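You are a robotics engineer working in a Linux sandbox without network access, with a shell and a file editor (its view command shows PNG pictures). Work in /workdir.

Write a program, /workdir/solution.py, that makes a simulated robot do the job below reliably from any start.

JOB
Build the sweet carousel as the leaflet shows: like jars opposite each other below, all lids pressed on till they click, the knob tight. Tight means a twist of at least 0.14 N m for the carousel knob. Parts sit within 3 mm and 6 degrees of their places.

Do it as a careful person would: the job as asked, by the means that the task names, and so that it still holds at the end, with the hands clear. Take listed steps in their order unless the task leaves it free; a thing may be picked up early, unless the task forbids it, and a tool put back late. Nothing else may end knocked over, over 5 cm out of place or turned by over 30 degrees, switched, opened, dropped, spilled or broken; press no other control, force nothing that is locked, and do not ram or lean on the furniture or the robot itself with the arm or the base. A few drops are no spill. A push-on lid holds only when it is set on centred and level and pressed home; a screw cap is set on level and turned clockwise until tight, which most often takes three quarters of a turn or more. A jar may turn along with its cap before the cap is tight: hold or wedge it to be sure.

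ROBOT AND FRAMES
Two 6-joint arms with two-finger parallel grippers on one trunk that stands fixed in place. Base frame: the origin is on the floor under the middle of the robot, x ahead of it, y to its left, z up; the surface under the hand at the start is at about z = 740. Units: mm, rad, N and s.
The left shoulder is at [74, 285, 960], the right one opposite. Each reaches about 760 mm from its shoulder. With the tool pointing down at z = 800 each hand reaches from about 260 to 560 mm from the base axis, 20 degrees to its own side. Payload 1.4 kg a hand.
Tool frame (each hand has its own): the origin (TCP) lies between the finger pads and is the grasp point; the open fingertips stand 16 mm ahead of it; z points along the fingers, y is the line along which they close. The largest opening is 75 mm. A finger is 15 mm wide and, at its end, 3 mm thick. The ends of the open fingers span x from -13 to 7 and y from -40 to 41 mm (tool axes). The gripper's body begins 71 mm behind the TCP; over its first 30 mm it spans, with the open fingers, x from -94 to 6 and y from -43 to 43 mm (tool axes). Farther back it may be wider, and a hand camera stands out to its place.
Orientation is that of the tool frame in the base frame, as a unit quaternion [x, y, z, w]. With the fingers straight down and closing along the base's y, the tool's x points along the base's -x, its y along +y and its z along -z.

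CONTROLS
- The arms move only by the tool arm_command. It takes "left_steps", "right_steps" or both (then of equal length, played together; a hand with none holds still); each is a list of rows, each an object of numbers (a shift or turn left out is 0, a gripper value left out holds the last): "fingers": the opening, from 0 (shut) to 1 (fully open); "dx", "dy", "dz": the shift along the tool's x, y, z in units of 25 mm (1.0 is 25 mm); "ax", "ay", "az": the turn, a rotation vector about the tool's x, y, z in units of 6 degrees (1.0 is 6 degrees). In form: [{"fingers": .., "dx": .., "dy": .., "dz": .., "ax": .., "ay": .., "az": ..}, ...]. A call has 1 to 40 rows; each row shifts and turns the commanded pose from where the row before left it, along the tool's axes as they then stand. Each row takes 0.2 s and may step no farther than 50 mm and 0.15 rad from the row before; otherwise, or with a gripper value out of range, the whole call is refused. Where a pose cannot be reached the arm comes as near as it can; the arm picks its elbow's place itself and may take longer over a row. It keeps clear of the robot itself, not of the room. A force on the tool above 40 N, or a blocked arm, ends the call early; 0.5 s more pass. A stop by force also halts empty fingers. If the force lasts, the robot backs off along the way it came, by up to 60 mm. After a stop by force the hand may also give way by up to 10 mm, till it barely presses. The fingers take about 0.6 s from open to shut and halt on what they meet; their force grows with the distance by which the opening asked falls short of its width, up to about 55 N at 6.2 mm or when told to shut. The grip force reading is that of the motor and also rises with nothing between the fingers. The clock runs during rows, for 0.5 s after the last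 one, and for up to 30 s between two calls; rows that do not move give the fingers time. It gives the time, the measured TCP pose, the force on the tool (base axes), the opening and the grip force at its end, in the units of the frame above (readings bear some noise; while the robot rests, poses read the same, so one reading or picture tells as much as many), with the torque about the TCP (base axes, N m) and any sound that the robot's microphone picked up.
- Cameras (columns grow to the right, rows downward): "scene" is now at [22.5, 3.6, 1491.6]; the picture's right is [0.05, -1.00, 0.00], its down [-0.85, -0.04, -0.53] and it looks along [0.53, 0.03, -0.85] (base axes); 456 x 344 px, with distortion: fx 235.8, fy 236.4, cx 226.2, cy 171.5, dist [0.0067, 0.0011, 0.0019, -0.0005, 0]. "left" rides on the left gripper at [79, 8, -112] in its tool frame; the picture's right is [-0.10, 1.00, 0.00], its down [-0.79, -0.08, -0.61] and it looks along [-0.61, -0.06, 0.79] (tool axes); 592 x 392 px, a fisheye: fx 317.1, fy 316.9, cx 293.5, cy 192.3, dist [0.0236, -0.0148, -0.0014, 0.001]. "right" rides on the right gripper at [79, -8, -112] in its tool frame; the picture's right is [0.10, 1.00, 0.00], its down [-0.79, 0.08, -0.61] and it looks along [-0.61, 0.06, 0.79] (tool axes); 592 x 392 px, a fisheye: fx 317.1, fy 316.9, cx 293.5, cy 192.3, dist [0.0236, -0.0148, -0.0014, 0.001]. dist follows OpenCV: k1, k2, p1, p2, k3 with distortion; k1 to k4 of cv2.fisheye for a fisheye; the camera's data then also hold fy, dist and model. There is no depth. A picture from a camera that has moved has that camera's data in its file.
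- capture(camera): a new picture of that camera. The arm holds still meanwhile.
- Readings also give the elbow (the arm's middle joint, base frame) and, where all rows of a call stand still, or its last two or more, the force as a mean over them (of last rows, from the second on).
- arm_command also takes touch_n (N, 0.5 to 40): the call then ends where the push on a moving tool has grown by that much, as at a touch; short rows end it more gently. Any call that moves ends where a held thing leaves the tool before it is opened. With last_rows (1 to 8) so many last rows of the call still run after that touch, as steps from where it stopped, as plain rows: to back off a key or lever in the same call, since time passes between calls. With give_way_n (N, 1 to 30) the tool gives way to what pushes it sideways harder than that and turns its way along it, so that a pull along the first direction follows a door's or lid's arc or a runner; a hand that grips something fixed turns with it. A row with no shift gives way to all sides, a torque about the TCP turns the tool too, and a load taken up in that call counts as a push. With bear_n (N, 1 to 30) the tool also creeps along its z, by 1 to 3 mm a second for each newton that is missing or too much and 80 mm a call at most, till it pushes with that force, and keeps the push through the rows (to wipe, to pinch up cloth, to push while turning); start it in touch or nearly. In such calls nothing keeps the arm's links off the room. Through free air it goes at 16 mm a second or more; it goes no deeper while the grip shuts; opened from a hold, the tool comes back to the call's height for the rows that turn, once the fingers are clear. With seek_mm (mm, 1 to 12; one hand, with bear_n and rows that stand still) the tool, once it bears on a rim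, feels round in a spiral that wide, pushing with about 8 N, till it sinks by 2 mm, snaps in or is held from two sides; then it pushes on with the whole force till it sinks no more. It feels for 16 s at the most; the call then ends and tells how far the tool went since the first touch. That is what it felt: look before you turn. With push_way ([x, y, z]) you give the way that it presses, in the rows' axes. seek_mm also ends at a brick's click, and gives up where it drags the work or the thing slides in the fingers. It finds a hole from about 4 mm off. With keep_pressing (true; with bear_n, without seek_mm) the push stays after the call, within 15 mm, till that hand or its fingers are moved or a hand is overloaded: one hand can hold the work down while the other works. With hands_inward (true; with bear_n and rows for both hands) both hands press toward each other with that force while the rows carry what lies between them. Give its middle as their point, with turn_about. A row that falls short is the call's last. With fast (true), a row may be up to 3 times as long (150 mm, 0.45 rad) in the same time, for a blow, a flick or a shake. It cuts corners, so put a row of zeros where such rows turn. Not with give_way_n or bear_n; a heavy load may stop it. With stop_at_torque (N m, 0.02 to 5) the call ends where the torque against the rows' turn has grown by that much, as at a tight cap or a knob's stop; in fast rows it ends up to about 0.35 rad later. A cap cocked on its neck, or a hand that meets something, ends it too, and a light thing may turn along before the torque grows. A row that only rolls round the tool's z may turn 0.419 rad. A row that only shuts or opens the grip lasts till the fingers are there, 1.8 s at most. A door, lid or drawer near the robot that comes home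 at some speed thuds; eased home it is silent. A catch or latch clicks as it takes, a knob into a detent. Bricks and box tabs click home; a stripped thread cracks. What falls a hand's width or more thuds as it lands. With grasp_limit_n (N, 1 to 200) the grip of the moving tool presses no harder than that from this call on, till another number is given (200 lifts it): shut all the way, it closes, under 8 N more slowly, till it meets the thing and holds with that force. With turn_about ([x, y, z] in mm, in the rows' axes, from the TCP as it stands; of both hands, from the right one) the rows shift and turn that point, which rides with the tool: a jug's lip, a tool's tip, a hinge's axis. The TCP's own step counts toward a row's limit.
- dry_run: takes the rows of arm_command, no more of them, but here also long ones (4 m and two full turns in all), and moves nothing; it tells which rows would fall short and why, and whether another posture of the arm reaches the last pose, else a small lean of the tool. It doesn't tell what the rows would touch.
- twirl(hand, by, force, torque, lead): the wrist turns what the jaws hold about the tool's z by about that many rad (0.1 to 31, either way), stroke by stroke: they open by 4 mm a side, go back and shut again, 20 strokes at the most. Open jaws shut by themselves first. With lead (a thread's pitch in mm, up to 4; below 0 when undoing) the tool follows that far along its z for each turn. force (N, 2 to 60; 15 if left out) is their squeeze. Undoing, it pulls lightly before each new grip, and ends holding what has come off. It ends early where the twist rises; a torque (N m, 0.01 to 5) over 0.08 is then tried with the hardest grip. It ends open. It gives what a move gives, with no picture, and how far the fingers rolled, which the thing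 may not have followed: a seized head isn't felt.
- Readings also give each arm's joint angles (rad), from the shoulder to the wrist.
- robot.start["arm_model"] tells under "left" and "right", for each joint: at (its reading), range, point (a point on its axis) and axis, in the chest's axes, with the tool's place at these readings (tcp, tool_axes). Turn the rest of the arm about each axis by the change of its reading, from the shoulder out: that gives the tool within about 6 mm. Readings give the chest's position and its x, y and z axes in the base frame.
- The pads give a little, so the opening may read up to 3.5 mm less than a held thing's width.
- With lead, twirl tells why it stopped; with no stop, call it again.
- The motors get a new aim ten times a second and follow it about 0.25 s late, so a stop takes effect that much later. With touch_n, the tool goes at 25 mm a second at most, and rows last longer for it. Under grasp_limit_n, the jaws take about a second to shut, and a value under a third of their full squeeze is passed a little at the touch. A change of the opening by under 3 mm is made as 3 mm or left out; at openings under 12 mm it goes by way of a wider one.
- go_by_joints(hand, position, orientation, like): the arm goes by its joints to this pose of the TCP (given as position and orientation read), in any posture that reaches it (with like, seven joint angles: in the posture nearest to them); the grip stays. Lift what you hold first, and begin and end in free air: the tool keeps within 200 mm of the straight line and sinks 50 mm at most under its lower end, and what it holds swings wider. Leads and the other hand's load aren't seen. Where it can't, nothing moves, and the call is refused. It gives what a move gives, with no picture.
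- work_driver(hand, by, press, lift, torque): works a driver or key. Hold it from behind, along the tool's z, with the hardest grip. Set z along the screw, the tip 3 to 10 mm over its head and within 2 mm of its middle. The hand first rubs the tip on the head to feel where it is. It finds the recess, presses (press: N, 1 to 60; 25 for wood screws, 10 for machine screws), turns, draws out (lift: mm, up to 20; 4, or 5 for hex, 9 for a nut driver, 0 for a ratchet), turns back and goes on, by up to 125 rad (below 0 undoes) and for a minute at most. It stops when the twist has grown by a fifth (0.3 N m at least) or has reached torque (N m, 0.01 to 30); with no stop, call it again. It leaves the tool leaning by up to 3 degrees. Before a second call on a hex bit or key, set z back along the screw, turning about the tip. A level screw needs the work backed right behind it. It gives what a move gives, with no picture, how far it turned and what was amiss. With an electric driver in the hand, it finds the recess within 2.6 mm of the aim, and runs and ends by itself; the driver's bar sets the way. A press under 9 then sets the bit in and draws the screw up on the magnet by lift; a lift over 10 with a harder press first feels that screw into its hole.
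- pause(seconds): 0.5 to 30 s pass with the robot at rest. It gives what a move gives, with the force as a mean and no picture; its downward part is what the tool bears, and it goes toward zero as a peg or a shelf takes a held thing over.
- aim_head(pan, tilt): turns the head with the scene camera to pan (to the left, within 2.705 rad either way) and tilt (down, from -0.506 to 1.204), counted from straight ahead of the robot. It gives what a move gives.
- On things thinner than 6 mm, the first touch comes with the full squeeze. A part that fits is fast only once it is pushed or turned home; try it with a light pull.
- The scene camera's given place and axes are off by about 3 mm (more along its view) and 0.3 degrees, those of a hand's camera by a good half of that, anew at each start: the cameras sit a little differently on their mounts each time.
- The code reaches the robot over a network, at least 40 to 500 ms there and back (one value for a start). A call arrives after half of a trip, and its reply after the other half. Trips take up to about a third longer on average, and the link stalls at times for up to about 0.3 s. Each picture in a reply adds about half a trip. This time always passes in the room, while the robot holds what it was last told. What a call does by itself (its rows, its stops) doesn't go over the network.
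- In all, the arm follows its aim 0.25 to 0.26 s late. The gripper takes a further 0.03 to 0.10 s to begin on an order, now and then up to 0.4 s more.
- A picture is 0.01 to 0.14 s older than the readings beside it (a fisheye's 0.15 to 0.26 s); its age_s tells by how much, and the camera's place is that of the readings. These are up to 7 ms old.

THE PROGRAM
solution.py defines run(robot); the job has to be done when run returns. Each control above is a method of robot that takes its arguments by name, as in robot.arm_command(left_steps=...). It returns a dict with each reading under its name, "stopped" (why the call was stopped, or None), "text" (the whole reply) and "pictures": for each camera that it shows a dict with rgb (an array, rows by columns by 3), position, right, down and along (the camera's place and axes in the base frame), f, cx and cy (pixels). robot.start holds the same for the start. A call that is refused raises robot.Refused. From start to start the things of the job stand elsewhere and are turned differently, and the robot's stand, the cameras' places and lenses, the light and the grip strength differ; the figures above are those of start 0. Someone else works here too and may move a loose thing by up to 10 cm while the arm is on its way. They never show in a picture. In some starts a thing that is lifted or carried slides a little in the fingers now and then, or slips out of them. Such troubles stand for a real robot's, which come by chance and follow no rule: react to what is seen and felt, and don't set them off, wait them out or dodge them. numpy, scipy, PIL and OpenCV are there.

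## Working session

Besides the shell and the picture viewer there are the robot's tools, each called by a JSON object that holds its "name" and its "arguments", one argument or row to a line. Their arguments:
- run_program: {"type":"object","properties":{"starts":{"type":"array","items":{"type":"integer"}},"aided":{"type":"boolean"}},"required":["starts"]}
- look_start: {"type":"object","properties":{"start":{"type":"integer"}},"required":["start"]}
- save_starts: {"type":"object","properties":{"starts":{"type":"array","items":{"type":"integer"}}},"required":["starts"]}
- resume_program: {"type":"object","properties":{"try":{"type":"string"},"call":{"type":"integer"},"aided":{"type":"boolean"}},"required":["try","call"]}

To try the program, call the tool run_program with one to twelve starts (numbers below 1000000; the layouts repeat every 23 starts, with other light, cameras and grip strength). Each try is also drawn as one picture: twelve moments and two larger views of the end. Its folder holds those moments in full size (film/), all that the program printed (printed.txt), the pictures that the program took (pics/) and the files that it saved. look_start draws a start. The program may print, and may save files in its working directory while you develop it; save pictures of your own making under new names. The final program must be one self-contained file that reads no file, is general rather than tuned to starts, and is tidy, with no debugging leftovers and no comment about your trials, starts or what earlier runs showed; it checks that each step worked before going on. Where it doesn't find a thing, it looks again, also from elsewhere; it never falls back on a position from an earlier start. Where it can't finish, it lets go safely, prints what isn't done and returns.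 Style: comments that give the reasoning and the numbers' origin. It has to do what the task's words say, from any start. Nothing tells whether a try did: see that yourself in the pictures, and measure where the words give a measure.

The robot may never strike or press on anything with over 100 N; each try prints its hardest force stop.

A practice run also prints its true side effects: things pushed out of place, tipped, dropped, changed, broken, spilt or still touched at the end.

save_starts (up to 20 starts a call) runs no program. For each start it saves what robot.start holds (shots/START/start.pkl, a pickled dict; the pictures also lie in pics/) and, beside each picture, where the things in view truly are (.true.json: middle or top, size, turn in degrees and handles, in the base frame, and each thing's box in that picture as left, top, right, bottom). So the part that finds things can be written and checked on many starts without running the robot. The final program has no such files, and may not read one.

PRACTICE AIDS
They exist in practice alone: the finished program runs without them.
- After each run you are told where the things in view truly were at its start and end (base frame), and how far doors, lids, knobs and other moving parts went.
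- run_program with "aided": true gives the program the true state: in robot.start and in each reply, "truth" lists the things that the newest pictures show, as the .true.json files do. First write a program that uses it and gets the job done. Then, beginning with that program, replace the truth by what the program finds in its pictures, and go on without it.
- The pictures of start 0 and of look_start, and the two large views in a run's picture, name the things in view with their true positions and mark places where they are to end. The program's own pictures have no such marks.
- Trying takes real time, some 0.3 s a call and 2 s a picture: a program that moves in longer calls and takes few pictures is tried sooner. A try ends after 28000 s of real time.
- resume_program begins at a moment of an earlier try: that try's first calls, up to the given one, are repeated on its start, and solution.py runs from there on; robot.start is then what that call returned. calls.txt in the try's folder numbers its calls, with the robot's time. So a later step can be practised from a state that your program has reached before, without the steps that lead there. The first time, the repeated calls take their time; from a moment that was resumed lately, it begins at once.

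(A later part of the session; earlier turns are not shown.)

```bash
cd /workdir; cat src/g_hands.py
```

```text
# ---------------------------------------------------------------- looking about, taking and setting down

class Hands:
    """The basic skills. One arm works at a time while the other waits at its own side."""

    def __init__(self, robot):
        self.robot, self.world = robot, World(robot)
        self.arms = list(self.world.arms.values())
        self.area = None    # the hull of the parts as they were first found: there is surely table under it

    def planner(self, arm):
        return Planner(self.world, arm)

    # -- moving about

    def rest_pose(self, arm):
        """Folded and swung outward, where the arm hides nothing from the head."""
        side, ahead = -SIDE[arm.hand], bearing(self.world.middle)
        angle = side * (1.15 + max(side * ahead, 0))
        return frame(shoulder(arm.hand) + 240 * ray(angle) + 45 * UP, attitude(angle, 0))

    def park(self, arm):
        if np.linalg.norm(arm.pose()[:3, 3] - self.rest_pose(arm)[:3, 3]) > 40:
            arm.follow(self.planner(arm).route(self.rest_pose(arm), arm.opening))

    def travel(self, arm, goal, opening=None):
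        for other in self.arms:
            if other is not arm:
                self.park(other)
        arm.follow(self.planner(arm).route(goal, max(arm.opening, opening or 0)), opening)

    def unfold(self):
        """Before anything is known, each hand draws back above the spindle's height, and only then swings aside."""
        for arm in self.arms:
            start, rest = arm.pose(), self.rest_pose(arm)
            angle = bearing(start[:3, 3] - shoulder(arm.hand))
            back = frame(shoulder(arm.hand) + 240 * ray(angle) + 45 * UP, start[:3, :3])
            arm.follow([T for a, b in ((start, back), (back, rest))
                        for T in eased(lambda u: swung(arm.hand, a, b, u), a, b, 35)])

    def withdraw(self, arm, *touched):
        """Draws the open fingers back and up, clear of what they were at."""
        start, planner = arm.pose(), self.planner(arm)
        ways = [up * UP - back * ray(heading_of(start)) for back, up in ((45, 45), (20, 50), (60, 20), (0, 50))]
        strains = [planner.strain([shifted(start, u * way) for u in (.5, 1)], arm.opening, touched=touched) for way in ways]
        arm.move(shifted(start, ways[np.argmin(strains + .3 * np.arange(len(ways)))]), step=20)

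    # -- finding

    def peek(self, arm, place, distance=300, slope=45 * DEG, aside=0.0):
        """Looks at a place with a hand's camera, from about this far and this steeply, if the arm can."""
        planner, own = self.planner(arm), bearing(place - shoulder(arm.hand))
        options = []
        for off, more, further in itertools.product(np.arange(-60, 61, 20) * DEG, np.array([0, -12, 12, -24]) * DEG, (0, 50, 100)):
            # The middle of the free view lies 22 degrees ahead of the tool's z.
            R = attitude(own + aside + off, max(68 * DEG - slope - more, 0))
            eye = place - (distance + further) * (np.cos(slope + more) * ray(own + aside + off) - np.sin(slope + more) * UP)
            options.append((abs(off) + 2 * abs(more) + further / 150, frame(eye - R @ arm.mount[:3, 3], R)))
        for _, T in sorted(options, key=lambda option: option[0]):
            if T[2, 3] > CLUTTER_TOP + 40 and arm.room_in_joints(T) > .1 and planner.room(T, FULL_OPENING) > 35:
                self.travel(arm, T, FULL_OPENING)
                self.world.look(arm.hand)
                return

    def nearest_arms(self, place):
        return sorted(self.arms, key=lambda arm: apart(place, shoulder(arm.hand)))

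    def views(self):
        """Looks at the table from one side after another, pausing after each."""
        world = self.world
        yield world.look("scene")
        for aside in (0, .7):
            for part in world.parts:
                if world.loose(part) and (part.lost or part.credit < 2):
                    yield self.peek(self.nearest_arms(part.place())[0], part.place(), 260, 55 * DEG, aside)
        for arm in self.arms:
            self.park(arm)
        yield world.look("scene")
        for arm in self.arms:
            own = bearing(world.middle - shoulder(arm.hand))
            for off, radius in ((0, 600), (.6, 550), (1.2, 400), (0, 330), (-.6, 500)):
                yield self.peek(arm, np.r_[(shoulder(arm.hand) + radius * ray(own - SIDE[arm.hand] * off))[:2], TABLE], 330, 55 * DEG)
            self.park(arm)
        pan, down = self.robot.start["head pan, tilt"]
        for aside in (.6, -.6):
            self.robot.aim_head(pan=pan + aside, tilt=down)
            world.look("scene")
            yield self.robot.aim_head(pan=pan, tilt=down)

    def absent(self, names, credit=1):
        """Those of these kinds of which a part is missing, or was seen less often than this."""
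        return [name for name in names if KINDS[name].count > sum(
            not part.lost and (part.credit >= credit or not self.world.loose(part)) for part in self.world.named(name))]

    def find(self, names, credit=1):
        """Looks about till all parts of these kinds are known."""
        views = self.views()
        while self.absent(names, credit):
            if next(views, self) is self:
                raise Trouble("can't find the " + ", ".join(self.absent(names, credit)))

    def survey(self):
        """Finds the parts. Seeing them through its own camera from two sides also calibrates each arm."""
        world = self.world
        self.unfold()
        world.look("scene")
        for arm in self.arms:
            places = sorted((part.place() for part in world.parts), key=lambda place: apart(place, shoulder(arm.hand)))
            self.peek(arm, np.mean(places[:8] or [world.middle], 0), 330, 60 * DEG, .3)
            self.peek(arm, world.middle + 40 * UP, 330, 38 * DEG)
        try:
            self.find(KINDS, credit=2)
        except Trouble as trouble:
            print(f"Starting although it {trouble}.")
        self.area = cv2.convexHull(np.float32([world.middle[:2]] + [part.place()[:2] for part in world.parts if not part.lost]))

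    # -- taking

    def take(self, arm, part, lean):
        """Picks a part up. False if it turns out to stand elsewhere, so that a new plan is needed."""
        kind, planner, planned = part.kind, self.planner(arm), part.place()
        heading, opening = planner.pick(part, lean)[1], open_width(kind)

        def above(height):
            return shifted(grasp_pose(part.place(), kind, heading, lean), height * UP)

        # The first look is from above all the clutter, since things may have been moved meanwhile.
        rise = max(CLUTTER_TOP + 15 - TABLE - kind.grip[1], hover_height(kind) + 20)
        views = [shifted(above(rise), -back * ray(heading)) for back in np.array([1, .6, .3, 0]) * (15 + rise * np.tan(lean))]
        views = [T for T in views if arm.room_in_joints(T) > .05 and planner.room(T, opening) > 15]
        for view in views[:1] + [None]:
            self.travel(arm, above(hover_height(kind)) if view is None else view, opening)
            self.world.look(arm.hand)
            if not self.world.seen(part) and (view is None or self.world.missed(part)):
                self.lose(part)
            if part.lost or apart(part.place(), planned) > 12 or self.planner(arm).room(above(0), opening, touched=(part, "table")) < 1:
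                return False
        arm.move(above(0))
        self.close_on(arm, part)
        start = arm.pose()
        arm.move(shifted(start, hover_height(kind) * UP + 15 * (UP - ray(heading)) * (part.seat is None)), step=15)
        return True

    def close_on(self, arm, part):
        # A tier is heavy for its narrow hub; 35 N hold everything else with a wide margin.
        arm.grip(0, grasp_limit_n=200 if part.kind.pockets else 35)
        # The pads give by up to 3.5 mm.
        if not -5 < arm.opening - 2 * part.kind.grip[0] < 2.5:
            felt = arm.opening
            arm.grip(open_width(part.kind))
            self.withdraw(arm, part)
            self.world.belief.loosen(part, play(8))
            raise Trouble(f"the fingers closed to {felt:.0f} mm on the {part.name}")
        # The fingers bring the part to their middle and square it to their faces.
        T, tool = part.pose(), arm.pose()
        across = tool[:3, 1] @ T[:3, :3]
        skew = np.cross(across, UP)
        held = T @ nudge(np.r_[0, 0, 0, skew * across[2]])
        held[:3, 3] -= tool[:3, 1] * (tool[:3, 1] @ (apply(held, [0, 0, part.kind.grip[1] + 4]) - tool[:3, 3]))
        kept = np.eye(6)
        kept[:3, :3] -= np.outer(across, across)
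        kept[3:, 3:] -= np.outer(skew, skew)
        part.hang(arm, held, kept, play(.3, .3, .5))
        arm.held = part

    def still_holds(self, arm):
        arm.grip(0)
        return arm.opening > 10

    def lose(self, part):
        """The part isn't where it was believed to be; it will be looked for on the table."""
        part.reset(None, frame([*part.place()[:2], TABLE]), play(10))
        part.lost, part.fitted, part.seat = True, False, None

    # -- setting down

    def spread(self, part, host):
        """How well a part's place is known across its host's axis: the standard deviation in the worse direction."""
        mapping = part.motion_against(host)[:2]
        return np.sqrt(np.linalg.eigvalsh(mapping @ self.world.belief.cov @ mapping.T).max())

    def inspect(self, arm, seat, spread):
        """Looks at the held part over its seat. The hand's camera judges distance poorly, so the head helps out."""
        world, part = self.world, arm.held
        hosts = seat.host.chain() if seat.host else []
        stack = [other for other in world.parts if hosts and hosts[-1] in other.chain()]
        part_seen, stack_seen = False, not hosts
        for camera in (arm.hand, "scene"):
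            world.look(camera)
            part_seen, stack_seen = part_seen or world.seen(part), stack_seen or any(map(world.seen, stack))
            if seat.tier() and world.missed(seat.host):
                world.jostle(seat.host, spun=15)
            elif part_seen and stack_seen and (not hosts or self.spread(part, seat.host) < spread):
                return
        if not stack_seen:
            world.belief.loosen(hosts[-1], play(35))
            raise Trouble("the carousel isn't where it was")
        if not part_seen:
            raise Trouble(f"the {part.name} doesn't show in the hand")

    def lower(self, arm, seat):
        """Brings the held part over a seat and lowers it in as far as the hand can go."""
        part, top = arm.held, max(seat.catches, default=0)

        def plan():
            strain, heading, slide = self.planner(arm).setting(part, part.local, seat)
            if strain == np.inf:
                raise Trouble(f"the {part.name} can't be set down as it is held")
            return heading, slide

        def at(height, aside=0):
            return tool_for(part.local, seat.place() + height * UP + aside, heading)

        heading, slide = plan()
        self.travel(arm, at(top + 30))
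        self.inspect(arm, seat, 3)
        heading, slide = plan()
        arm.move(at(top + 7))
        if seat.catches:
            self.inspect(arm, seat, .6)
            # The joints' friction swallows small corrections, so each is made with a fresh run-up.
            for _ in range(3):
                if apart(part.place(), seat.place()) > .8:
                    arm.move(at(top + 28))
                    arm.move(at(top + 7))
        try:
            for catch in seat.catches:
                # The soft arm presses with about 2 N if the part catches. Circling then lets it find the way in.
                arm.move(at(catch - 9), free=False)
                for radius in (2.5, 4, 5.5, None):
                    if (part.place() - seat.place())[2] < catch - min(4, catch / 2):
                        break
                    if radius is None:
                        raise Trouble(f"the {part.name} catches on its way down")
                    arm.follow([at(catch - 12, radius * np.sin(np.pi * u) * ray(4 * np.pi * u))
                                for u in np.arange(1, 13) / 12], free=False)
            if min(seat.catches, default=9) > slide + 8:
                arm.move(at(slide - 3), free=False)
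        except Trouble:
            if self.still_holds(arm):
                arm.move(at(top + 30), free=False)
            raise

    def let_go(self, arm, seat):
        """Opens the fingers and draws them away. Till a picture shows it, the part is only roughly in its seat."""
        part = arm.held
        if seat.host:
            self.world.jostle(seat.host)
        part.seat, arm.held = seat, None
        part.settle(play(1.2, 2.2, 2.5, 10 * bool(part.kind.pockets)) * (seat.play > 0))
        arm.grip(open_width(part.kind, 7))
        self.withdraw(arm, part, seat.host or "table")
        if not seat.host:
            part.seat, part.credit = None, 1

    def confirm(self, arm, part):
        """Looks whether a part on the carousel sits in its seat, from other sides too before it says no."""
        world, seat, ever_seen = self.world, part.seat, False
        middle = seat.place() + part.kind.solids[-1][2] / 2 * UP
        for view in ("here", .5, "scene", -.5):
            if view in ("here", "scene"):
                world.look(arm.hand if view == "here" else view)
            else:
                self.peek(arm, middle, 220, 35 * DEG, view)
            ever_seen |= world.seen(part)
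            # The job allows 3 mm and 6 degrees; a loaded tier leans by up to 4 degrees on the spindle.
            off = part.local[:3, 3] - seat.spot
            part.fitted = (world.seen(part) and np.hypot(*off[:2]) < 2.4 and abs(off[2]) < 2.2
                           and tilt(part.local) < (5.5 if part.kind.pockets else 4) * DEG)
            if part.fitted:
                part.settle(play(0, spun=10 if part.spin_unknown() else 2))
                return
            if not world.seen(part):
                world.jostle(part, spun=15)
                world.belief.loosen(part, play(3, 4, 5))
        if not ever_seen:
            self.lose(part)
        raise Trouble(f"the {part.name} doesn't sit in its place")

    def free_spot(self, arm, part, hold, taker=None, lean=None):
        """A seat on the table where the arm can set a part down, and the taker, if any, can get it with this lean."""
        arms = [arm, taker or arm]
        planners = [self.planner(a) for a in arms]
        places = np.array([place for place in grid(self.world.middle, 700, 25)
                           if cv2.pointPolygonTest(self.area, tuple(place[:2]), False) >= 0])
        columns = np.array([blob(place, part.kind.solids[0][0], 100) for place in places])
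        room = gaps(columns, planners[0].but((part, "table"))).min(1)
        # An arm is most at ease about 450 mm from its shoulder.
        unease = np.max([abs(apart(places, shoulder(a.hand)) - 450) for a in arms], 0) - 3 * np.minimum(room, 45)
        options = [(np.inf, None)]
        for i in [i for i in np.argsort(unease) if room[i] > 12][:30:2]:
            seat = Seat(None, places[i], (), play(1, spun=2))
            strain = planners[0].setting(part, hold, seat)[0] + 10 / room[i]
            options.append((strain + (planners[1].pick(part, lean, places[i])[0] if taker else 0), seat))
        strain, seat = cheapest(options)
        if strain == np.inf:
            raise Trouble(f"there is no free spot for the {part.name}")
        return seat

    def empty_hands(self):
        """After a mishap: stands what is still held on the table, and notes what has slipped away."""
        for arm in self.arms:
            part = arm.held
            if part and self.still_holds(arm):
                seat = self.free_spot(arm, part, part.local)
                self.lower(arm, seat)
                self.let_go(arm, seat)
            elif part:
                self.lose(part)
                arm.held = None
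```

```bash
cd /workdir; cat src/h_job.py
```

```text
# ---------------------------------------------------------------- the job

LEANS = np.array([15, 25, 32, 38, 44, 50, 55, 60, 65]) * DEG
# Heights above the foot's underside: the top of the threaded stud, and the spindle's shoulder below it.
STUD_TOP, SHOULDER = 221.0, 208.0
# The knob rests 4 mm down on the stud and is tight with its underside about on the shoulder.
KNOB_REST, KNOB_PITCH = STUD_TOP - 4, 1.25
POCKET_FLOOR, POCKET_DEPTH = 3.0, 7.0
LID_DEPTH = 7.6         # how far a lid comes down over its jar: 7 mm when set on, 8.3 when pressed home
TIPS_APART = 14.0       # the opening for pressing with both fingertips


class Job(Hands):
    def fitted(self, *names):
        return [part for name in names for part in self.world.named(name) if part.fitted]

    def facing(self, arm, tier, place):
        """The turn of a tier that brings this place on it to the side nearest the arm."""
        return wrap(bearing(shoulder(arm.hand) - tier.place()) - bearing(place - tier.place()))

    @staticmethod
    def bother(angle):
        """What turning a tier by this angle costs, on the scale of the planner's strain."""
        return 1 + .4 * abs(angle) if angle else 0

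    # -- from the table into a seat

    def settings(self, arm, part, seats):
        """For each lean, the best (cost, seat, turn of its tier) for this arm to set such a part into."""
        options = {lean: [] for lean in LEANS}
        tier, ways = seats[0].tier(), [(seats, 0)]
        if tier:
            seat = min(seats, key=lambda seat: abs(self.facing(arm, tier, seat.place())))
            if abs(self.facing(arm, tier, seat.place())) > 20 * DEG:
                ways.append(([seat], self.facing(arm, tier, seat.place())))
        for some, angle in ways:
            with (tier or part).turned(angle):
                planner = self.planner(arm)
                for seat, lean in itertools.product(some, LEANS):
                    strain = planner.setting(part, usual_hold(part.kind, lean), seat)[0]
                    # Far round the tier, the spindle and the other jars get between the camera and the seat.
                    strain += (self.facing(arm, tier, seat.place()) / (100 * DEG)) ** 4 if tier else 0
                    options[lean].append((strain + self.bother(angle), seat, angle))
        return {lean: cheapest(options[lean]) for lean in LEANS}

    def plans(self, parts, seats):
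        """Ways to get on with these like parts, each a cost and an action with its arguments."""
        picks, sets = {}, {}
        for arm in self.arms:
            planner = self.planner(arm)
            for lean, setting in self.settings(arm, parts[0], seats).items():
                # At a middling lean the hand's camera sees both the sides and the tops of things.
                unease = ((lean - 38 * DEG) / (35 * DEG)) ** 2
                picks[arm, lean] = cheapest((planner.pick(part, lean)[0] + unease, part) for part in parts)
                sets[arm, lean] = setting[0] + unease, *setting[1:]
        for (arm, lean), (cost, part) in picks.items():
            more, seat, angle = sets[arm, lean]
            yield (cost + more, self.drag, seat.tier(), angle) if angle else (cost + more, self.bring, arm, part, lean, seat)
        # A part that no single hold can bring to its seat is first stood where a better hold can be had.
        giver = min(picks, key=lambda key: picks[key][0])
        taker = min((key for key in sets if key[1] <= 50 * DEG), key=lambda key: sets[key][0])
        yield picks[giver][0] + sets[taker][0] + 2.5, self.hand_on, picks[giver][1], *giver, *taker

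    def advance(self, seats):
        """Does the next thing toward fitting one more part. seats lists, for each kind, the seats that it may take."""
        self.find(seats)
        waiting = [part for name in seats for part in self.world.named(name) if not part.fitted]
        # A part that sits badly blocks its seat, so it is set anew first.
        waiting = [part for part in waiting if part.seat] or waiting
        kinds = {part.name: [other for other in waiting if other.name == part.name] for part in waiting}
        cost, action, *arguments = cheapest(plan for name, parts in kinds.items() for plan in self.plans(parts, seats[name]))
        if cost == np.inf:
            self.peek(self.nearest_arms(waiting[0].place())[0], waiting[0].place())
            raise Trouble(f"no arm can bring the {waiting[0].name} to its place")
        action(*arguments)

    def hand_on(self, part, arm, lean, taker, its_lean):
        seat = self.free_spot(arm, part, usual_hold(part.kind, lean), taker, its_lean)
        self.bring(arm, part, lean, seat)

    def bring(self, arm, part, lean, seat):
        if not self.take(arm, part, lean):
            return
        for tries_left in (2, 1, 0):
            try:
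                self.lower(arm, seat)
                if part.name == "knob" and seat.host:
                    self.start_thread(arm, seat)
                break
            except Trouble as trouble:
                holds = self.still_holds(arm)
                # What slips out right over its seat has most likely dropped into it.
                if not holds and seat.host and apart(part.place(), seat.place()) < 5:
                    break
                if not holds or not tries_left:
                    raise
                print(f"Once more, as {trouble}.")
        self.let_go(arm, seat)
        if seat.host:
            self.confirm(arm, part)

    # -- turning a tier

    def drag(self, tier, angle):
        """Turns a tier toward this angle with the fingertips on its plate, between two pockets."""
        spacing, middle = 2 * np.pi / len(tier.kind.pockets), tier.place()
        # Under one spacing at a time, so that the pockets' pattern tells how far it truly went.
        angle = np.clip(angle, 12 * DEG - spacing, spacing - 12 * DEG)

        def at(arm, where, lean, height=0):
            own = bearing(middle - shoulder(arm.hand))
            point = middle + (tier.kind.solids[0][0] - 13) * ray(where) + (tier.kind.solids[0][2] + height) * UP
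            return fingertip_pose(point, own + wrap(where - own - np.pi) / 2, lean)

        starts = bearing(tier.pose()[:3, 0]) + spacing * (np.arange(len(tier.kind.pockets)) + .5)
        options = []
        for arm, share in itertools.product(self.arms, (1, .7, .4)):
            planners = []
            for u in (0, .5, 1):
                with tier.turned(u * share * angle):
                    planners.append((u * share * angle, self.planner(arm)))
            for start, lean in itertools.product(starts, LEANS[1:6:2]):
                ends = wrap(start - bearing(shoulder(arm.hand) - middle)) + np.array([0, share * angle])
                if abs(ends).max() < 115 * DEG:
                    strain = max(planner.strain([at(arm, start + done, lean, height) for height in (-4, 30)], 0, touched=(tier,))
                                 for done, planner in planners)
                    options.append((strain + 2 * (1 - share) + .2 * (ends ** 2).max(), arm, start, lean, share * angle))
        strain, arm, start, lean, angle = cheapest(options)
        if strain == np.inf:
            raise Trouble(f"no arm can turn the {tier.name}")
        self.travel(arm, at(arm, start, lean, 30), 0)
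        # The plate tips by up to 6 mm under the finger. About 3 N grip it well, and the foot bears them.
        down = eased(lambda u: at(arm, start, lean, 30 - 35 * u), at(arm, start, lean, 30), at(arm, start, lean, -5), 12)
        arc = [at(arm, start + u * angle, lean, -5) for u in pace(abs(angle) * tier.kind.solids[0][0] / 9)]
        try:
            arm.follow(down + down[-1:] + arc, free=False, push=[0] * len(down) + [2.5] * (1 + len(arc)))
        finally:
            tier.spin_by(angle / 2, 0)
            self.world.jostle(tier, spun=20)
            self.withdraw(arm, tier)
        self.world.look(arm.hand)
        self.learn_spin(arm, tier)

    def learn_spin(self, arm, tier):
        if tier.spin_unknown():
            self.world.look("scene")
        for aside in (0, .6, -.6):
            if tier.spin_unknown():
                self.peek(arm, tier.place(), 280, 45 * DEG, aside)
        if tier.spin_unknown():
            raise Trouble(f"can't see how the {tier.name} is turned")

    # -- pressing a lid home

    def pressing_pose(self, arm, lid, lean, height=0):
        top = apply(lid.pose(), [0, 0, lid.kind.solids[0][2]])
        return fingertip_pose(top + height * UP, bearing(top - shoulder(arm.hand)), lean)

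    def pressings(self, lid):
        """Ways to press a lid, each (cost, turn of its tier, arm, lean, lid). An upright, near hand pushes hardest."""
        tier = lid.seat.tier()
        for arm in self.arms:
            facing = self.facing(arm, tier, lid.place())
            for angle in (0, facing) if abs(facing) > 15 * DEG else (0,):
                with tier.turned(angle):
                    planner = self.planner(arm)
                    poses = {lean: [self.pressing_pose(arm, lid, lean, height) for height in (-5, 25)]
                             for lean in np.arange(5, 41, 5) * DEG}
                for lean, (low, high) in poses.items():
                    # Lids click at up to 20 N. Off to the side, the push also turns the tier.
                    weak = max(0, 27 + 4 * lid.failures - arm.strength(low)) / 3
                    aside = ((facing - angle) / (55 * DEG / (1 + lid.failures))) ** 4
                    strain = planner.strain([low, high], TIPS_APART, touched=lid.chain()[:2])
                    yield strain + weak + aside + self.bother(angle), angle, arm, lean, lid

    def press(self, arm, lean, lid):
        self.travel(arm, self.pressing_pose(arm, lid, lean, 25), TIPS_APART)
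        self.world.belief.loosen(lid, play(1, 1, 1.5))
        self.confirm(arm, lid)
        self.travel(arm, self.pressing_pose(arm, lid, lean, 25), TIPS_APART)
        touch, force, arm.heard = self.pressing_pose(arm, lid, lean), 6, ""
        try:
            # A light push first tips the tier as far as it goes; the hard one starts from there.
            down = eased(lambda u: shifted(touch, 25 * (1 - u) * UP), arm.pose(), touch, 12)
            arm.follow(down + [touch] * 3, free=False, push=[0] * len(down) + [2, 4, force])
            touch = arm.pose()
            for more in np.unique(np.minimum([18, 23, 28, 33], arm.strength(touch))):
                if not self.clicked(arm):
                    arm.follow([touch] * 4, free=False, push=np.linspace(force, more, 5)[1:], rest=2)
                    force = more
            arm.follow([touch] * 5, free=False, push=np.linspace(force, 0, 6)[1:], rest=0)
        except Trouble as trouble:
            print(f"Pressing ended early, as {trouble}.")
        self.world.jostle(lid, spun=15)
        self.withdraw(arm, *lid.chain()[:2])
        self.world.belief.loosen(lid, play(1, 1, 1.5))
        self.confirm(arm, lid)
        lid.fast = self.clicked(arm)
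        if not lid.fast:
            lid.failures += 1
            # After two presses without a click it is lifted off and set on anew.
            lid.fitted = lid.failures % 2 == 1
            raise Trouble(f"the {lid.name} did not click at {force:.0f} N")

    @staticmethod
    def clicked(arm):
        return "snap" in arm.heard or "click" in arm.heard

    # -- screwing the knob on
    # The hand can't point straight down at that height, so it leans and swings about the spindle instead of rolling.

    def start_thread(self, arm, seat):
        """Turns the knob a little while it is still held, so that its thread bites before the fingers open."""
        planner, hold, heading = self.planner(arm), arm.held.local, heading_of(arm.pose())

        def at(angle):
            return tool_for(hold, seat.place() - 4 * UP, heading - angle)

        angle = next((angle for angle in np.arange(60, 20, -10) * DEG
                      if planner.strain([at(angle)], arm.opening, touched=(seat.host,)) < 2), 20 * DEG)
        arm.follow([at(u * angle) for u in pace(angle / .09)], free=False)

    def swings(self, knob):
        """Ways to work the knob, each (cost, arm, lean, how far the hand can swing to either side)."""
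        for arm in self.arms:
            planner, own = self.planner(arm), bearing(knob.place() - shoulder(arm.hand))
            for lean, span in itertools.product(np.arange(30, 61, 6) * DEG, np.arange(20, 61, 10) * DEG):
                poses = [grasp_pose(knob.place(), knob.kind, own + u * span, lean) for u in (1, -1, 0)]
                yield planner.strain(poses, open_width(knob.kind, 6), touched=knob.chain()) + 2 / span, arm, lean, span

    def screw(self):
        """Step: turns the knob clockwise, stroke by stroke, till the pads slip on it."""
        if not self.stack("knob", KNOB_REST):
            return False
        world, knob = self.world, self.fitted("knob")[0]
        cost, arm, lean, span = cheapest(self.swings(knob))
        if cost == np.inf:
            raise Trouble("no arm can turn the knob")
        own, opening = bearing(knob.place() - shoulder(arm.hand)), open_width(knob.kind, 6)
        sink = KNOB_PITCH * span / np.pi

        def at(angle, height=0):
            return grasp_pose(knob.place() + height * UP, knob.kind, own + angle, lean)

        self.travel(arm, shifted(at(span, 25), -15 * ray(own + span)), opening)
        world.look(arm.hand)
        arm.move(at(span))
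        firm = 0
        try:
            # Half as many strokes again as the thread's length calls for.
            for stroke in range(int(1.5 * (KNOB_REST - SHOULDER) / sink) + 4):
                arm.grip(0, grasp_limit_n=45)
                if not -5 < arm.opening - 2 * knob.kind.grip[0] < 2.5:
                    knob.fitted = False
                    raise Trouble(f"the fingers closed to {arm.opening:.0f} mm on the knob")
                reply = arm.follow([at(span * (1 - 2 * u), -1 - sink * u) for u in pace(2 * span / .13)], free=False, rest=2)
                # Turning freely, the joints' friction reads as up to 0.12 N m; at 45 N the pads slip at over 0.25.
                firm = firm + 1 if reply[arm.hand + "_moment"][2] > .22 else 0
                knob.local[2, 3] = max(SHOULDER + .5, knob.local[2, 3] - sink * (firm == 0))
                world.belief.loosen(knob, play(0, .5))
                if firm == 2:
                    break
                arm.follow([at(span * (2 * u - 1)) for u in pace(2 * span / .145)], opening)
                if stroke % 6 == 5:
                    world.look(arm.hand)
        finally:
            arm.grip(opening)
            self.withdraw(arm, knob)
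        knob.seat = knob.seat._replace(spot=np.array([0, 0, SHOULDER + 1]))
        world.belief.loosen(knob, play(.5, 2.5, 1.5))
        world.jostle(self.fitted("small tier")[0], spun=15)
        if firm < 2:
            raise Trouble("the knob turns without getting tight")
        self.confirm(arm, knob)
        return True

    # -- the steps: each call does one more thing, and tells whether the step is complete

    def stack(self, name, height):
        """Step: threads a part onto the spindle, to rest with its underside at this height."""
        if not self.fitted(name):
            self.find(["foot"])
            catches = tuple(edge - height for edge in (STUD_TOP, SHOULDER) if edge > height)
            # The holes are up to 0.4 mm wider than the spindle, which lets a tier lean by a few degrees.
            loose = play(.5, .6, 2.5) if KINDS[name].pockets else play(.3, .4, .7)
            self.advance({name: [Seat(self.world.named("foot")[0], np.array([0, 0, height]), catches, loose)]})
        return bool(self.fitted(name))

    def fill(self, tier_name, *names):
        """Step: stands jars in a tier's pockets. With two kinds, those alike go opposite each other."""
        tier = self.fitted(tier_name)[0]
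        pockets = [Seat(tier, np.r_[place, POCKET_FLOOR], (POCKET_DEPTH,), play(.7, .4, .7)) for place in tier.kind.pockets]
        filled = {i: jar.name for i, pocket in enumerate(pockets) for jar in self.fitted(*names)
                  if np.array_equal(jar.seat.spot, pocket.spot)}
        if len(filled) < len(pockets):
            self.learn_spin(self.nearest_arms(tier.place())[0], tier)
            self.advance({name: [pocket for i, pocket in enumerate(pockets) if i not in filled
                                 and all((other == name) == ((i - k) % len(names) == 0) for k, other in filled.items())]
                          for name in names if len(self.fitted(name)) < KINDS[name].count})
        return len(filled) == len(pockets)

    def cap(self, name, *jar_names):
        """Step: sets a lid on each jar and presses it till it clicks. The tier is turned only when nothing is handy."""
        jars, lids = self.fitted(*jar_names), self.fitted(name)
        bare = [jar for jar in jars if not any(lid.parent is jar for lid in lids)]
        if not bare and all(lid.fast for lid in lids):
            return True
        tier = jars[0].parent
        self.learn_spin(self.nearest_arms(tier.place())[0], tier)
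        ways = [way for lid in lids if not lid.fast for way in self.pressings(lid)]
        cost, angle, *how = cheapest(ways + [(1e9, 0)])
        if how and not angle:
            self.press(*how)
        elif bare:
            self.advance({name: [Seat(jar, np.array([0, 0, jar.kind.solids[-1][2] - LID_DEPTH]), (LID_DEPTH,), play(.3, .7, 1))
                                 for jar in bare]})
        elif how:
            self.drag(tier, angle)
        else:
            raise Trouble(f"no arm can press the {name}")
        return False

    def persist(self, step, *arguments):
        """Repeats a step till it is complete. It gives up when the same trouble comes for the fourth time."""
        troubles = []
        for _ in range(50):
            try:
                self.empty_hands()
                if step(*arguments):
                    return
            except (Trouble, self.robot.Refused) as trouble:
                troubles.append(str(trouble))
                if troubles.count(str(trouble)) == 4:
                    raise Trouble(trouble)
                print(f"Trying again, as {trouble}.")
        raise Trouble("it does not get on")

    def finish(self):
        """Leaves nothing in the fingers and both arms clear of the table."""
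        for action, *arguments in [(self.empty_hands,)] + [(self.park, arm) for arm in self.arms]:
            try:
                action(*arguments)
            except (Trouble, self.robot.Refused) as trouble:
                print(f"While clearing the hands: {trouble}.")

    def steps(self):
        """The leaflet's steps; the foot already stands on the table. Each part rests on the one before it."""
        return [("the washer", self.stack, "washer", 35),
                ("the large tier", self.stack, "large tier", 43),
                ("the large jars", self.fill, "large tier", "grape jar", "lemon jar"),
                ("the white lids", self.cap, "white lid", "grape jar", "lemon jar"),
                ("the sleeve", self.stack, "sleeve", 73),
                ("the small tier", self.stack, "small tier", 148),
                ("the knob", self.screw),
                ("the mint jars", self.fill, "small tier", "mint jar"),
                ("the blue lids", self.cap, "blue lid", "mint jar")]


def run(robot):
    job = Job(robot)
    steps = job.steps()
    try:
        job.survey()
        while steps:
            job.persist(*steps[0][1:])
            print(f"Done: {steps.pop(0)[0]}.")
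    except (Trouble, robot.Refused) as trouble:
        print(f"Giving up, as {trouble}. Not done: {', '.join(step[0] for step in steps)}.")
    job.finish()
```

```bash
cd /workdir; cat dev/tap.py dev/xp.py dev/mock.py dev/replay.py dev/ed.py; cat dev/t9.py
```

```text
# ======== development harness
import pickle, io, os, time, traceback, sys
np.set_printoptions(suppress=True,precision=1,linewidth=220)
NAME={"small jar lid":"blue lid","carousel knob":"knob",'carousel foot':'foot','nylon washer':'washer','large carousel tier':'large tier','small carousel tier':'small tier','lemon drop jar':'lemon jar','grape drop jar':'grape jar','mint drop jar':'mint jar','spindle sleeve':'sleeve','large jar lid':'white lid'}
class Tap:
    def __init__(s,r): s.r=r; s.start=r.start; s.Refused=r.Refused; s.LOG=[('start',None,r.start)]; s.n=0; s.truth=r.start.get('truth'); s.t=0; s.f=open('trace.txt','w')
    def say(s,*a): print(f'[{s.n} {s.t:.0f}s]',*a,file=s.f,flush=True)
    def __getattr__(s,name):
        def f(**k):
            r=getattr(s.r,name)(**k); s.n+=1; s.LOG.append((name,k,r)); s.t=r.get('time',s.t)
            if r.get('truth'): s.truth=r['truth']
            for l in r['text'].split('\n'):
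                if name!='capture' and l and not l.startswith(('left','right','chest','head','time','stops so far')): s.say('  TEXT',l[:400])
            return r
        return f
class Pk(pickle.Pickler):
    def persistent_id(s,o):
        if isinstance(o,Tap): return 'tap'
        if isinstance(o,type) and globals().get(o.__name__) is o and o.__module__==Tap.__module__: return o.__name__
        if isinstance(o,Kind): return 'kind:'+[n for n in KINDS if KINDS[n] is o][0]
class Upk(pickle.Unpickler):
    def persistent_load(s,i): return TAP if i=='tap' else KINDS[i[5:]] if i.startswith('kind:') else globals()[i]
def checkpoint(b,tag):
    with open(f'ck_{tag}.pkl','wb') as f: Pk(f).dump((TAP.n,b))
    TAP.say('CHECKPOINT',tag)
def restore(path):
    n,b=Upk(open(path,'rb')).load(); TAP.n=n; return b
def short(p): return p.name[0]+p.name.split()[-1][0]+str([q for q in p.belief.owners if getattr(q,'name',0)==p.name].index(p))
_look=World.look
def look(s,camera):
    before={p:p.place() for p in s.parts}
    shot=_look(s,camera); im=cv2.resize(shot.image[...,::-1].astype(np.uint8),None,fx=1.5,fy=1.5,interpolation=cv2.INTER_CUBIC)
    for p,line in s.outlines(shot,[p for p in s.parts if p.sighting and not p.lost]).items():
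        uv=shot.trace(p.pose(),line)[0]
        for u in uv[shot.shows(uv,p.parent is not shot.camera.parent)]: cv2.circle(im,tuple(np.round(((u+.5)*1.5-.5)*16).astype(int).tolist()),10,(255,255,0) if p.sighting.share else (0,0,255),-1,cv2.LINE_AA,4)
    cv2.imwrite(f'o{TAP.n:03d}.jpg',im if camera=='scene' else im[::-1,::-1])
    def jump(p): return 999 if p not in before else np.linalg.norm(p.place()-before[p])
    TAP.say('  look',camera,' '.join('%s:%.1f/%d'%(short(p),p.sighting.share,p.sighting.surprise)+('*%d'%jump(p) if jump(p)>5 else '')+'!'*int(p.lost) for p in s.parts if p.sighting and (p.sighting.share<.6 or p.sighting.surprise>8 or isinstance(p.parent,Arm) or jump(p)>5)),'n',sum(s.seen(p) for p in s.parts))
    return shot
World.look=look
def true(name,near=None):
    c=[t for t in TAP.truth or [] if NAME.get(t['name'],t['name'])==name]
    if near is not None and c: c=[min(c,key=lambda t:np.linalg.norm(np.array(t['centre'])-near))]
    return [(t['centre'],t['foot_top_z'],t['tilt'],t['yaw']) for t in c]
def run(robot):
    global TAP
    TAP=Tap(robot)
    try: main(TAP)
    except Exception: traceback.print_exc(file=sys.stdout); traceback.print_exc(file=TAP.f)
    finally: pickle.dump(TAP.LOG,open('log.pkl','wb')); TAP.f.close()
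def fmt(x):
    if isinstance(x,Part): return short(x)+str(x.place().round().astype(int))
    if isinstance(x,Arm): return x.hand
    if isinstance(x,Seat): return 'seat'+str(x.place().round().astype(int))
    if isinstance(x,float): return '%.0f'%(x/DEG)
    return str(x)
def logged(cls,name,after=None):
    f=getattr(cls,name)
    def g(s,*a,**k):
        if not after: TAP.say(name,*map(fmt,a))
        try: return f(s,*a,**k)
        finally:
            if after: TAP.say('  '+name,*after(s,*a))
    setattr(cls,name,g)
for n in ('bring','drag','press','hand_on','lose','start_thread'): logged(Job,n)
def tru(p):
    t=true(p.name,p.place()+p.kind.solids[-1][2]/2*UP)
    if not t: return ''
    d=apply(p.pose(),[0,0,p.kind.solids[-1][2]/2])-t[0][0]
    return 'err%s t%s'%(d,t[0][2]) if np.linalg.norm(d)<25 else ''
logged(Job,'inspect',lambda s,arm,seat,_:(arm.held.place()-seat.place(),'sd %.2f'%(s.spread(arm.held,seat.host) if seat.host else 0),'tilt %.1f'%(tilt(arm.held.pose())/DEG),tru(arm.held),tru(seat.host) if seat.host else ''))
logged(Job,'lower',lambda s,arm,seat:(arm.held.place()-seat.place(),'hd %.0f'%(wrap(heading_of(arm.pose())-bearing(seat.place()-shoulder(arm.hand)))/DEG),'q3 %.2f'%arm.q[2]))
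_settle=Part.settle
def settle(p,slack=0):
    if sys._getframe(1).f_code.co_name=='confirm': TAP.say('  fitted',short(p),p.local[:3,3]-p.seat.spot,'tilt %.1f'%(tilt(p.local)/DEG),'share %.2f'%p.sighting.share,tru(p))
    _settle(p,slack)
Part.settle=settle
_spin=Part.spin_by
def spin_by(p,a,d):
    if p.parent: TAP.say('  spin',short(p),'%.0f'%(a/DEG))
    _spin(p,a,d)
Part.spin_by=spin_by
_follow=Arm.follow
def follow(a,poses,opening=None,free=True,push=0.0,rest=1):
    r=_follow(a,poses,opening,free,push,rest); c=sys._getframe(1).f_code.co_name
    if c=='lower': TAP.say('  wiggle',a.pose()[:3,3]-poses[-1][:3,3])
    if c=='drag' or c=='press' and np.max(push)>5: TAP.say('  push %.0f'%np.ravel(push)[-1],a.pose()[:3,3]-poses[-1][:3,3],np.array(r[a.hand+'_force']))
    if c=='screw' and not free: TAP.say('  stroke %.2f'%r[a.hand+'_moment'][2],a.pose()[:3,3]-poses[-1][:3,3],'z %.1f'%TAP.job.world.named('knob')[0].local[2,3])
    return r
Arm.follow=follow
import builtins
def print(*a,**k):
    if 'file' in k: return builtins.print(*a,**k)
    TAP.say('PRINT',*a)
    if not str(a[0]).startswith('Done'): builtins.print('%d %.0fs'%(TAP.n,TAP.t),*a)
def whole(robot,resume=None,first=0,last=9):
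    job=TAP.job=restore(resume) if resume else Job(robot); steps=list(enumerate(job.steps()))[first:last]
    try:
        if not resume:
            job.survey(); TAP.say('LAYOUT',[(p.name,p.place()[:2].round().tolist()) for p in job.world.parts]); checkpoint(job,'0')
        for i,st in steps:
            job.persist(*st[1:]); print('Done',st[0]); checkpoint(job,str(i+1))
    except (Trouble,robot.Refused) as t: print('GIVING UP',t)
    job.finish(); print('end')
import pickle,sys,time,glob,re
src=''.join(open(f).read() for f in sorted(glob.glob('/workdir/src/*.py'))); exec(compile(src,'sol','exec'))
LAY=pickle.load(open('/workdir/dev/layouts.pkl','rb'))
class R:
    class Refused(Exception): pass
    def __init__(s,k): s.start=pickle.load(open(f'/workdir/shots/{k}/start.pkl','rb'))
def look(s,c):
    S['looks']+=1
    for p in s.parts:
        p.sighting=Sighting(0,0,0,1,100,0); p.credit=3
        if getattr(p,'rest',0): p.spin_by(p.rest,0); p.rest=0
    s.belief.cov*=0
World.look=look
def follow(a,poses,opening=None,free=True,push=0,rest=1):
    fr=sys._getframe(1); c=fr.f_code.co_name
    if c=='move': c=fr.f_back.f_code.co_name
    if opening is not None: a.opening=opening
    S['t']+=.2*(len(poses)+rest)+.7
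    if c in('travel','park','unfold'):
        pl=Planner(J.world,a); m=min(pl.room(T,a.opening,cargo=a.held and (a.held,a.held.local)) for T in poses[1:-2] or poses)
        if m<3: S['log'].append('gap%.0f'%m)
    j=min(a.room_in_joints(T) for T in poses)
    if j<-.02: S['log'].append('J%s%.2f'%(c,j))
    a.set_joints(a.joints_for(poses[-1]))
    if c=='press' and np.max(push)>19: a.heard+='snap'
    if c=='screw' and not free: S['strokes']+=1
    return {a.hand+'_moment':[0,0,.3*(J.world.named('knob')[0].local[2,3]<209)]}
Arm.follow=follow
def grip(a,opening,**k):
    S['t']+=1.3
    if opening==0:
        p=a.held or min(J.world.parts,key=lambda p:np.linalg.norm(apply(p.pose(),[0,0,p.kind.grip[1] if p.kind.grip else 999])-apply(a.pose(),FINGERTIP))); opening=2*p.kind.grip[0]
    a.opening=opening
Arm.grip=grip
def wrapm(name,f2):
    f=getattr(Job,name)
    def g(s,*a): S['log'].append(f2(*a)); return f(s,*a)
    setattr(Job,name,g)
wrapm('bring',lambda arm,p,lean,seat:'%s%s%.0f'%(''.join(w[0] for w in p.name.split()),arm.hand[0].upper(),lean/DEG)+'>'*(seat.host is None))
wrapm('press',lambda arm,lean,lid:'P%s%.0f/%.0fN'%(arm.hand[0].upper(),lean/DEG,arm.strength(J.pressing_pose(arm,lid,lean))))
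_sb=Part.spin_by
def sb(p,a,d):
    if sys._getframe(1).f_code.co_name=='drag': p.rest=a; S['log'].append('T%.0f'%(2*a/DEG))
    _sb(p,a,d)
Part.spin_by=sb
_set=Planner.setting
def setting(s,part,hold,seat):
    r=_set(s,part,hold,seat)
    if sys._getframe(1).f_code.co_name=='plan' and (r[2] or r[0]>1.5): S['log'].append('(%.1f,%d)'%(r[0],r[2])) if not S['log'][-1].startswith('(') else 0
    return r
Planner.setting=setting
_pick=Planner.pick
def pick(s,*a):
    r=_pick(s,*a)
    if sys._getframe(1).f_code.co_name=='take' and r[0]>1.5: S['log'].append('[%.1f]'%r[0])
    return r
Planner.pick=pick
for k in map(int,sys.argv[1:]):
    S=dict(t=0,looks=0,log=[],strokes=0); J=Job(R(k)); t0=time.time(); rng=np.random.default_rng(k)
    for a in J.arms: a.errors[:]=0; a.known=None
    for n in KINDS:
        L=[c for m,c in LAY[k] if m==n][:KINDS[n].count]
        while len(L)<KINDS[n].count:
            c=np.array({'knob':(722,-13)}.get(n,(0,0))) if k==14 else rng.uniform((300,-300),(550,100))
            if k==14 or min(apart(c,d) for _,d in LAY[k])>75: L.append(c); LAY[k].append((n,c))
        for c in L: J.world.add(n).local=frame([*c,TABLE],turn(2,rng.uniform(0,6)))
    try:
        J.survey()
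        for st in J.steps(): J.persist(*st[1:])
    except Trouble as t:
        S['log'].append('FAIL '+str(t))
        for p in J.world.parts:
            if p.name in str(t) and not p.fitted:
                a=J.nearest_arms(p.place())[0]; pl=J.planner(a); own=bearing(p.place()-shoulder(a.hand)); o=min((q for q in J.world.parts if q is not p),key=lambda q:apart(q.place(),p.place()))
                print('  ',p.name,p.place()[:2],a.hand,'%.0f'%apart(p.place(),shoulder(a.hand)),'near',o.name,o.place()[:2].round(),' '.join('%d:%.2f/%.0f'%(round(l/DEG),min(a.room_in_joints(shifted(T,h*UP)) for h in(0,hover_height(p.kind))),pl.room(T,open_width(p.kind),touched=(p,'table'))) for l in LEANS[2:] for T in [grasp_pose(p.place(),p.kind,own,l)]))
    J.finish()
    print(k,'t%.0f l%d s%d cpu%.0f'%(S['t'],S['looks'],S['strokes'],time.time()-t0),' '.join(S['log']),flush=True)
# usage: exec after setting RUN; gives Rep (a robot that feeds the logged replies) and the harness
import glob,os,pickle
os.makedirs('/tmp/rep',exist_ok=True); os.chdir('/tmp/rep')
exec(compile(''.join(open(f).read() for f in sorted(glob.glob('/workdir/src/*.py'))+['/workdir/dev/tap.py','/workdir/dev/xp.py']),'sol','exec'))
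class End(Exception): pass
class Rep:
    class Refused(Exception): pass
    def __init__(s,run,upto=10**9): s.L=pickle.load(open(glob.glob(f'/workdir/runs/{run}*/log.pkl')[0],'rb')); s.start=s.L[0][2]; s.i=0; s.upto=upto
    def __getattr__(s,name):
        def f(**k):
            s.i+=1
            if s.i>=len(s.L) or s.i>s.upto or s.L[s.i][0]!=name: raise End((s.i,name))
            return s.L[s.i][2]
        return f
def sub(f,a,b):
    f='/workdir/'+f; s=open(f).read(); assert s.count(a)==1,(f,a,s.count(a)); open(f,'w').write(s.replace(a,b))
def span(f,a,b,new):
    f='/workdir/'+f; s=open(f).read(); i=s.index(a); j=s.index(b,i) if b else len(s); open(f,'w').write(s[:i]+new+s[j:])
def main(robot):
    J=TAP.job=Job(robot); J.survey(); checkpoint(J,'0'); w=J.world
    E=np.array([min((p.place()[:2]-t['centre'][:2] for p in w.named(NAME[t['name']])),key=np.linalg.norm,default=(99,99)) for t in robot.start['truth']])
    print(len(w.parts),np.median(E,0),np.abs(E-np.median(E,0)).max(1),[(p.name,p.place()[:2].round()) for p in w.parts if p.name in('blue lid','knob')])
    best=(-99,)
    for arm in J.arms:
        pl=J.planner(arm); pl.blobs,pl.owners=pl.but(('table',)),[o for o in pl.owners if o!='table']
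        for p in grid(w.middle,500,30):
            if cv2.pointPolygonTest(J.area,tuple(p[:2]),False)<0: continue
            hd=bearing(p-shoulder(arm.hand)); Ts=[fingertip_pose(p+h*UP,hd,l*DEG) for l,h in((62,5),(72,30))]
            if min(map(arm.room_in_joints,Ts))>.1 and cv2.pointPolygonTest(J.area,tuple((p-170*ray(hd))[:2]),False)>0: best=max(best,(min(pl.room(T,20) for T in Ts),arm.hand,tuple(p),hd))
    print(best); _,hand,p,hd=best; arm=w.arms[hand]; p=np.array(p)
    for l in (62,72):
        c=133*np.cos(l*DEG)-76*np.sin(l*DEG); at=lambda h:fingertip_pose(p+(h-c)*UP,hd,l*DEG)
        J.travel(arm,at(70),20); arm.move(at(35)); w.look(hand)
        for h in (24,18,13,8,3):
            arm.move(at(h),free=False); T=arm.pose(); TAP.say(l,h,'lens z %.1f'%(arm.camera.place()[2]-TABLE),'tip %.1f'%(apply(T,FINGERTIP)[2]-TABLE),'lean %.1f'%(180-tilt(T)/DEG))
        w.look(hand); TAP.say('lens z %.1f'%(arm.camera.place()[2]-TABLE))
        arm.move(at(70))
    other=[a for a in J.arms if a is not arm][0]
    T=fingertip_pose(np.r_[380,-60*SIDE[hand]-40,1040],np.pi/2*SIDE[hand]*.5,50*DEG); J.travel(arm,T,75); w.look('scene')
    pickle.dump((arm.pose(),w.scene.pose(),arm.balls(arm.pose(),75)),open('pose.pkl','wb'))
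```

```bash
cd /workdir; cat /tmp/r.py; cat runs/020_start20/trace.txt | cut -c1-330 | head -40; nproc
```

```text
exec(open('/workdir/dev/replay.py').read())
TAP=Tap(Rep('020',5))
_f=fit_outline
def fit_outline(shot,T,line,cov,held=False):
    s=_f(shot,T,line,cov,held); fr=sys._getframe(1)
    if TAP.n==5 and s and fr.f_code.co_name=='match': builtins.print(short(fr.f_locals['part']),'sd',np.sqrt(np.diag(cov))*[1,1,1,57,57,57],'step',s.step*[1,1,1,57,57,57],'%.2f %d'%(s.share,s.surprise))
    return s
try: Job(TAP).survey()
except End as e: pass
[3 10s]   look scene lt0:0.8/0*999 st0:0.7/0*999 ff0:0.9/0*999 bl0:1.0/0*999 bl1:1.0/0*999 bl2:1.0/0*999 wl0:0.8/0*999 wl1:0.8/0*999 wl2:0.7/0*999 wl3:0.7/0*999 gj0:0.8/0*999 gj1:0.8/0*999 lj0:0.9/0*999 lj1:0.9/0*999 mj0:0.8/0*999 mj1:0.8/0*999 mj2:0.8/0*999 ww0:1.0/0*999 kk0:0.9/0*999 ss0:0.9/0*999 n 20
[5 20s]   look left lt0:0.0/31! st0:0.0/93! bl2:1.0/13 wl3:0.7/5*6 mj1:1.0/9 ww0:0.7/9 n 14
[7 24s]   look left wl0:0.8/9 n 14
[10 38s]   look right wl3:0.9/4*5 n 12
[12 41s]   look right ss0:0.0/0 n 13
[13 41s]   look scene wl2:0.5/0 n 15
[13 41s] CHECKPOINT 0
[13 41s] PRINT 20 [ 3.5 -4.1] [0.4 0.3 1.6 0.3 0.6 1.4 0.9 1.6 0.5 1.5 0.2 1.2 0.2 1.5 0.8 1.2] [('blue lid', array([746., 111.])), ('blue lid', array([397.,  -5.])), ('blue lid', array([ 374., -241.])), ('knob', array([344.,  -1.]))]
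[13 41s] PRINT (np.float64(17.497907219483963), 'left', (np.float64(497.38017711324744), np.float64(-277.4198707705325), np.float64(740.0)), np.float64(-0.9225293915971746))
[18 64s]   look left wl3:0.6/2 mj1:0.0/0 n 5
[19 66s] 62 24 lens z 20.0 tip 19.2 lean 61.2
[20 67s] 62 18 lens z 23.4 tip 26.0 lean 62.5
[21 69s] 62 13 lens z 17.5 tip 19.1 lean 62.1
[22 71s] 62 8 lens z 17.6 tip 19.9 lean 62.4
[23 72s] 62 3 lens z 17.2 tip 20.9 lean 63.0
[24 72s]   look left mj1:0.0/0 n 5
[24 72s] lens z 17.0
[28 79s]   look left wl3:0.6/0 mj1:0.0/0! n 4
[29 81s] 72 24 lens z 27.4 tip 55.2 lean 71.8
[30 82s] 72 18 lens z 24.0 tip 52.9 lean 72.3
[31 84s] 72 13 lens z 19.6 tip 48.2 lean 72.1
[32 86s] 72 8 lens z 19.7 tip 49.4 lean 72.6
[33 87s] 72 3 lens z 19.0 tip 50.2 lean 73.2
[34 87s]   look left wl1:0.6/5 n 5
[34 87s] lens z 20.2
[37 96s]   look scene  n 16
2
```

```bash
cd /workdir; python /tmp/r.py 2>&1 | cut -c1-200
```

```text
ff0 sd [25.1 25.  28.6  2.7  3.6  2.8] step [-11.  -10.9  14.4   1.2  -1.1  -2.9] 0.76 3
st0 sd [3.8 4.1 2.1 0.4 0.4 1.7] step [ 3.3  4.6  2.3  0.1  0.2 -1.9] 0.07 2
st0 sd [8.  8.1 2.1 0.4 0.4 1.7] step [  1.  -11.2 -19.8  -2.4  -1.7   3.2] 0.47 93
ww0 sd [1.9 3.8 1.8 0.4 0.4 1.5] step [ 5.8 -6.3 -2.5 -0.2 -0.1  2.6] 0.75 9
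wl0 sd [2.2 1.5 1.9 0.4 0.4 0.5] step [ 5.6 -2.1 -0.6 -0.3 -0.3  1. ] 0.77 7
lt0 sd [1.9 1.6 2.3 0.3 0.3 0.7] step [-1.2 -0.8  2.1  0.1  0.2 -0. ] 0.07 1
lt0 sd [7.2 7.2 2.3 0.3 0.3 0.7] step [  7.7 -10.3 -11.4  -1.   -0.8  -0.2] 0.36 31
wl1 sd [1.7 1.3 1.4 0.3 0.3 0.3] step [-1.6 -2.1  3.9 -0.8 -0.3 -0.4] 0.79 14
wl1 sd [7.2 7.1 1.4 0.3 0.3 0.3] step [ 0.3 -6.3  1.  -0.2 -0.1 -0.1] 0.81 1
bl1 sd [1.2 1.2 1.  0.3 0.3 0.3] step [ 0.3  1.5 -0.2 -0.1  0.  -0.1] 0.94 2
mj2 sd [1.6 1.7 1.2 0.3 0.3 0.3] step [ 2.7  0.7 -0.1 -0.1  0.1 -0.2] 0.87 3
lj1 sd [1.5 1.9 1.1 0.3 0.3 0.3] step [-2.2 -1.6 -1.1  0.   0.2 -0.1] 0.78 4
bl2 sd [1.6 1.5 1.3 0.3 0.2 0.3] step [-0.8 -2.4  3.3 -0.6  0.1 -0.2] 0.98 13
wl3 sd [1.7 1.7 1.4 0.2 0.2 0.3] step [ 0.  -3.2  6.5 -1.  -0.6 -0.2] 0.68 33
wl3 sd [7.2 7.2 1.4 0.2 0.2 0.3] step [  4.7 -14.3   1.3  -0.2  -0.1  -0. ] 0.71 5
mj1 sd [1.9 2.1 1.1 0.2 0.2 0.3] step [ 2.4 -3.3  1.6 -0.3 -0.1  0. ] 0.97 9
kk0 sd [1.5 1.5 0.9 0.2 0.2 0.2] step [-1.9  2.1 -0.4 -0.1 -0.1 -0. ] 0.65 4
mj0 sd [2.  2.2 1.  0.2 0.2 0.2] step [ 1.  -3.3  1.1 -0.2 -0.2 -0. ] 0.95 5
wl2 sd [1.3 1.3 0.7 0.1 0.2 0.2] step [-0.6 -0.3  0.1 -0.   0.  -0. ] 0.79 0
gj1 sd [1.2 1.7 0.7 0.1 0.2 0.2] step [-1.2  0.6 -0.1 -0.  -0.  -0. ] 0.95 1
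```

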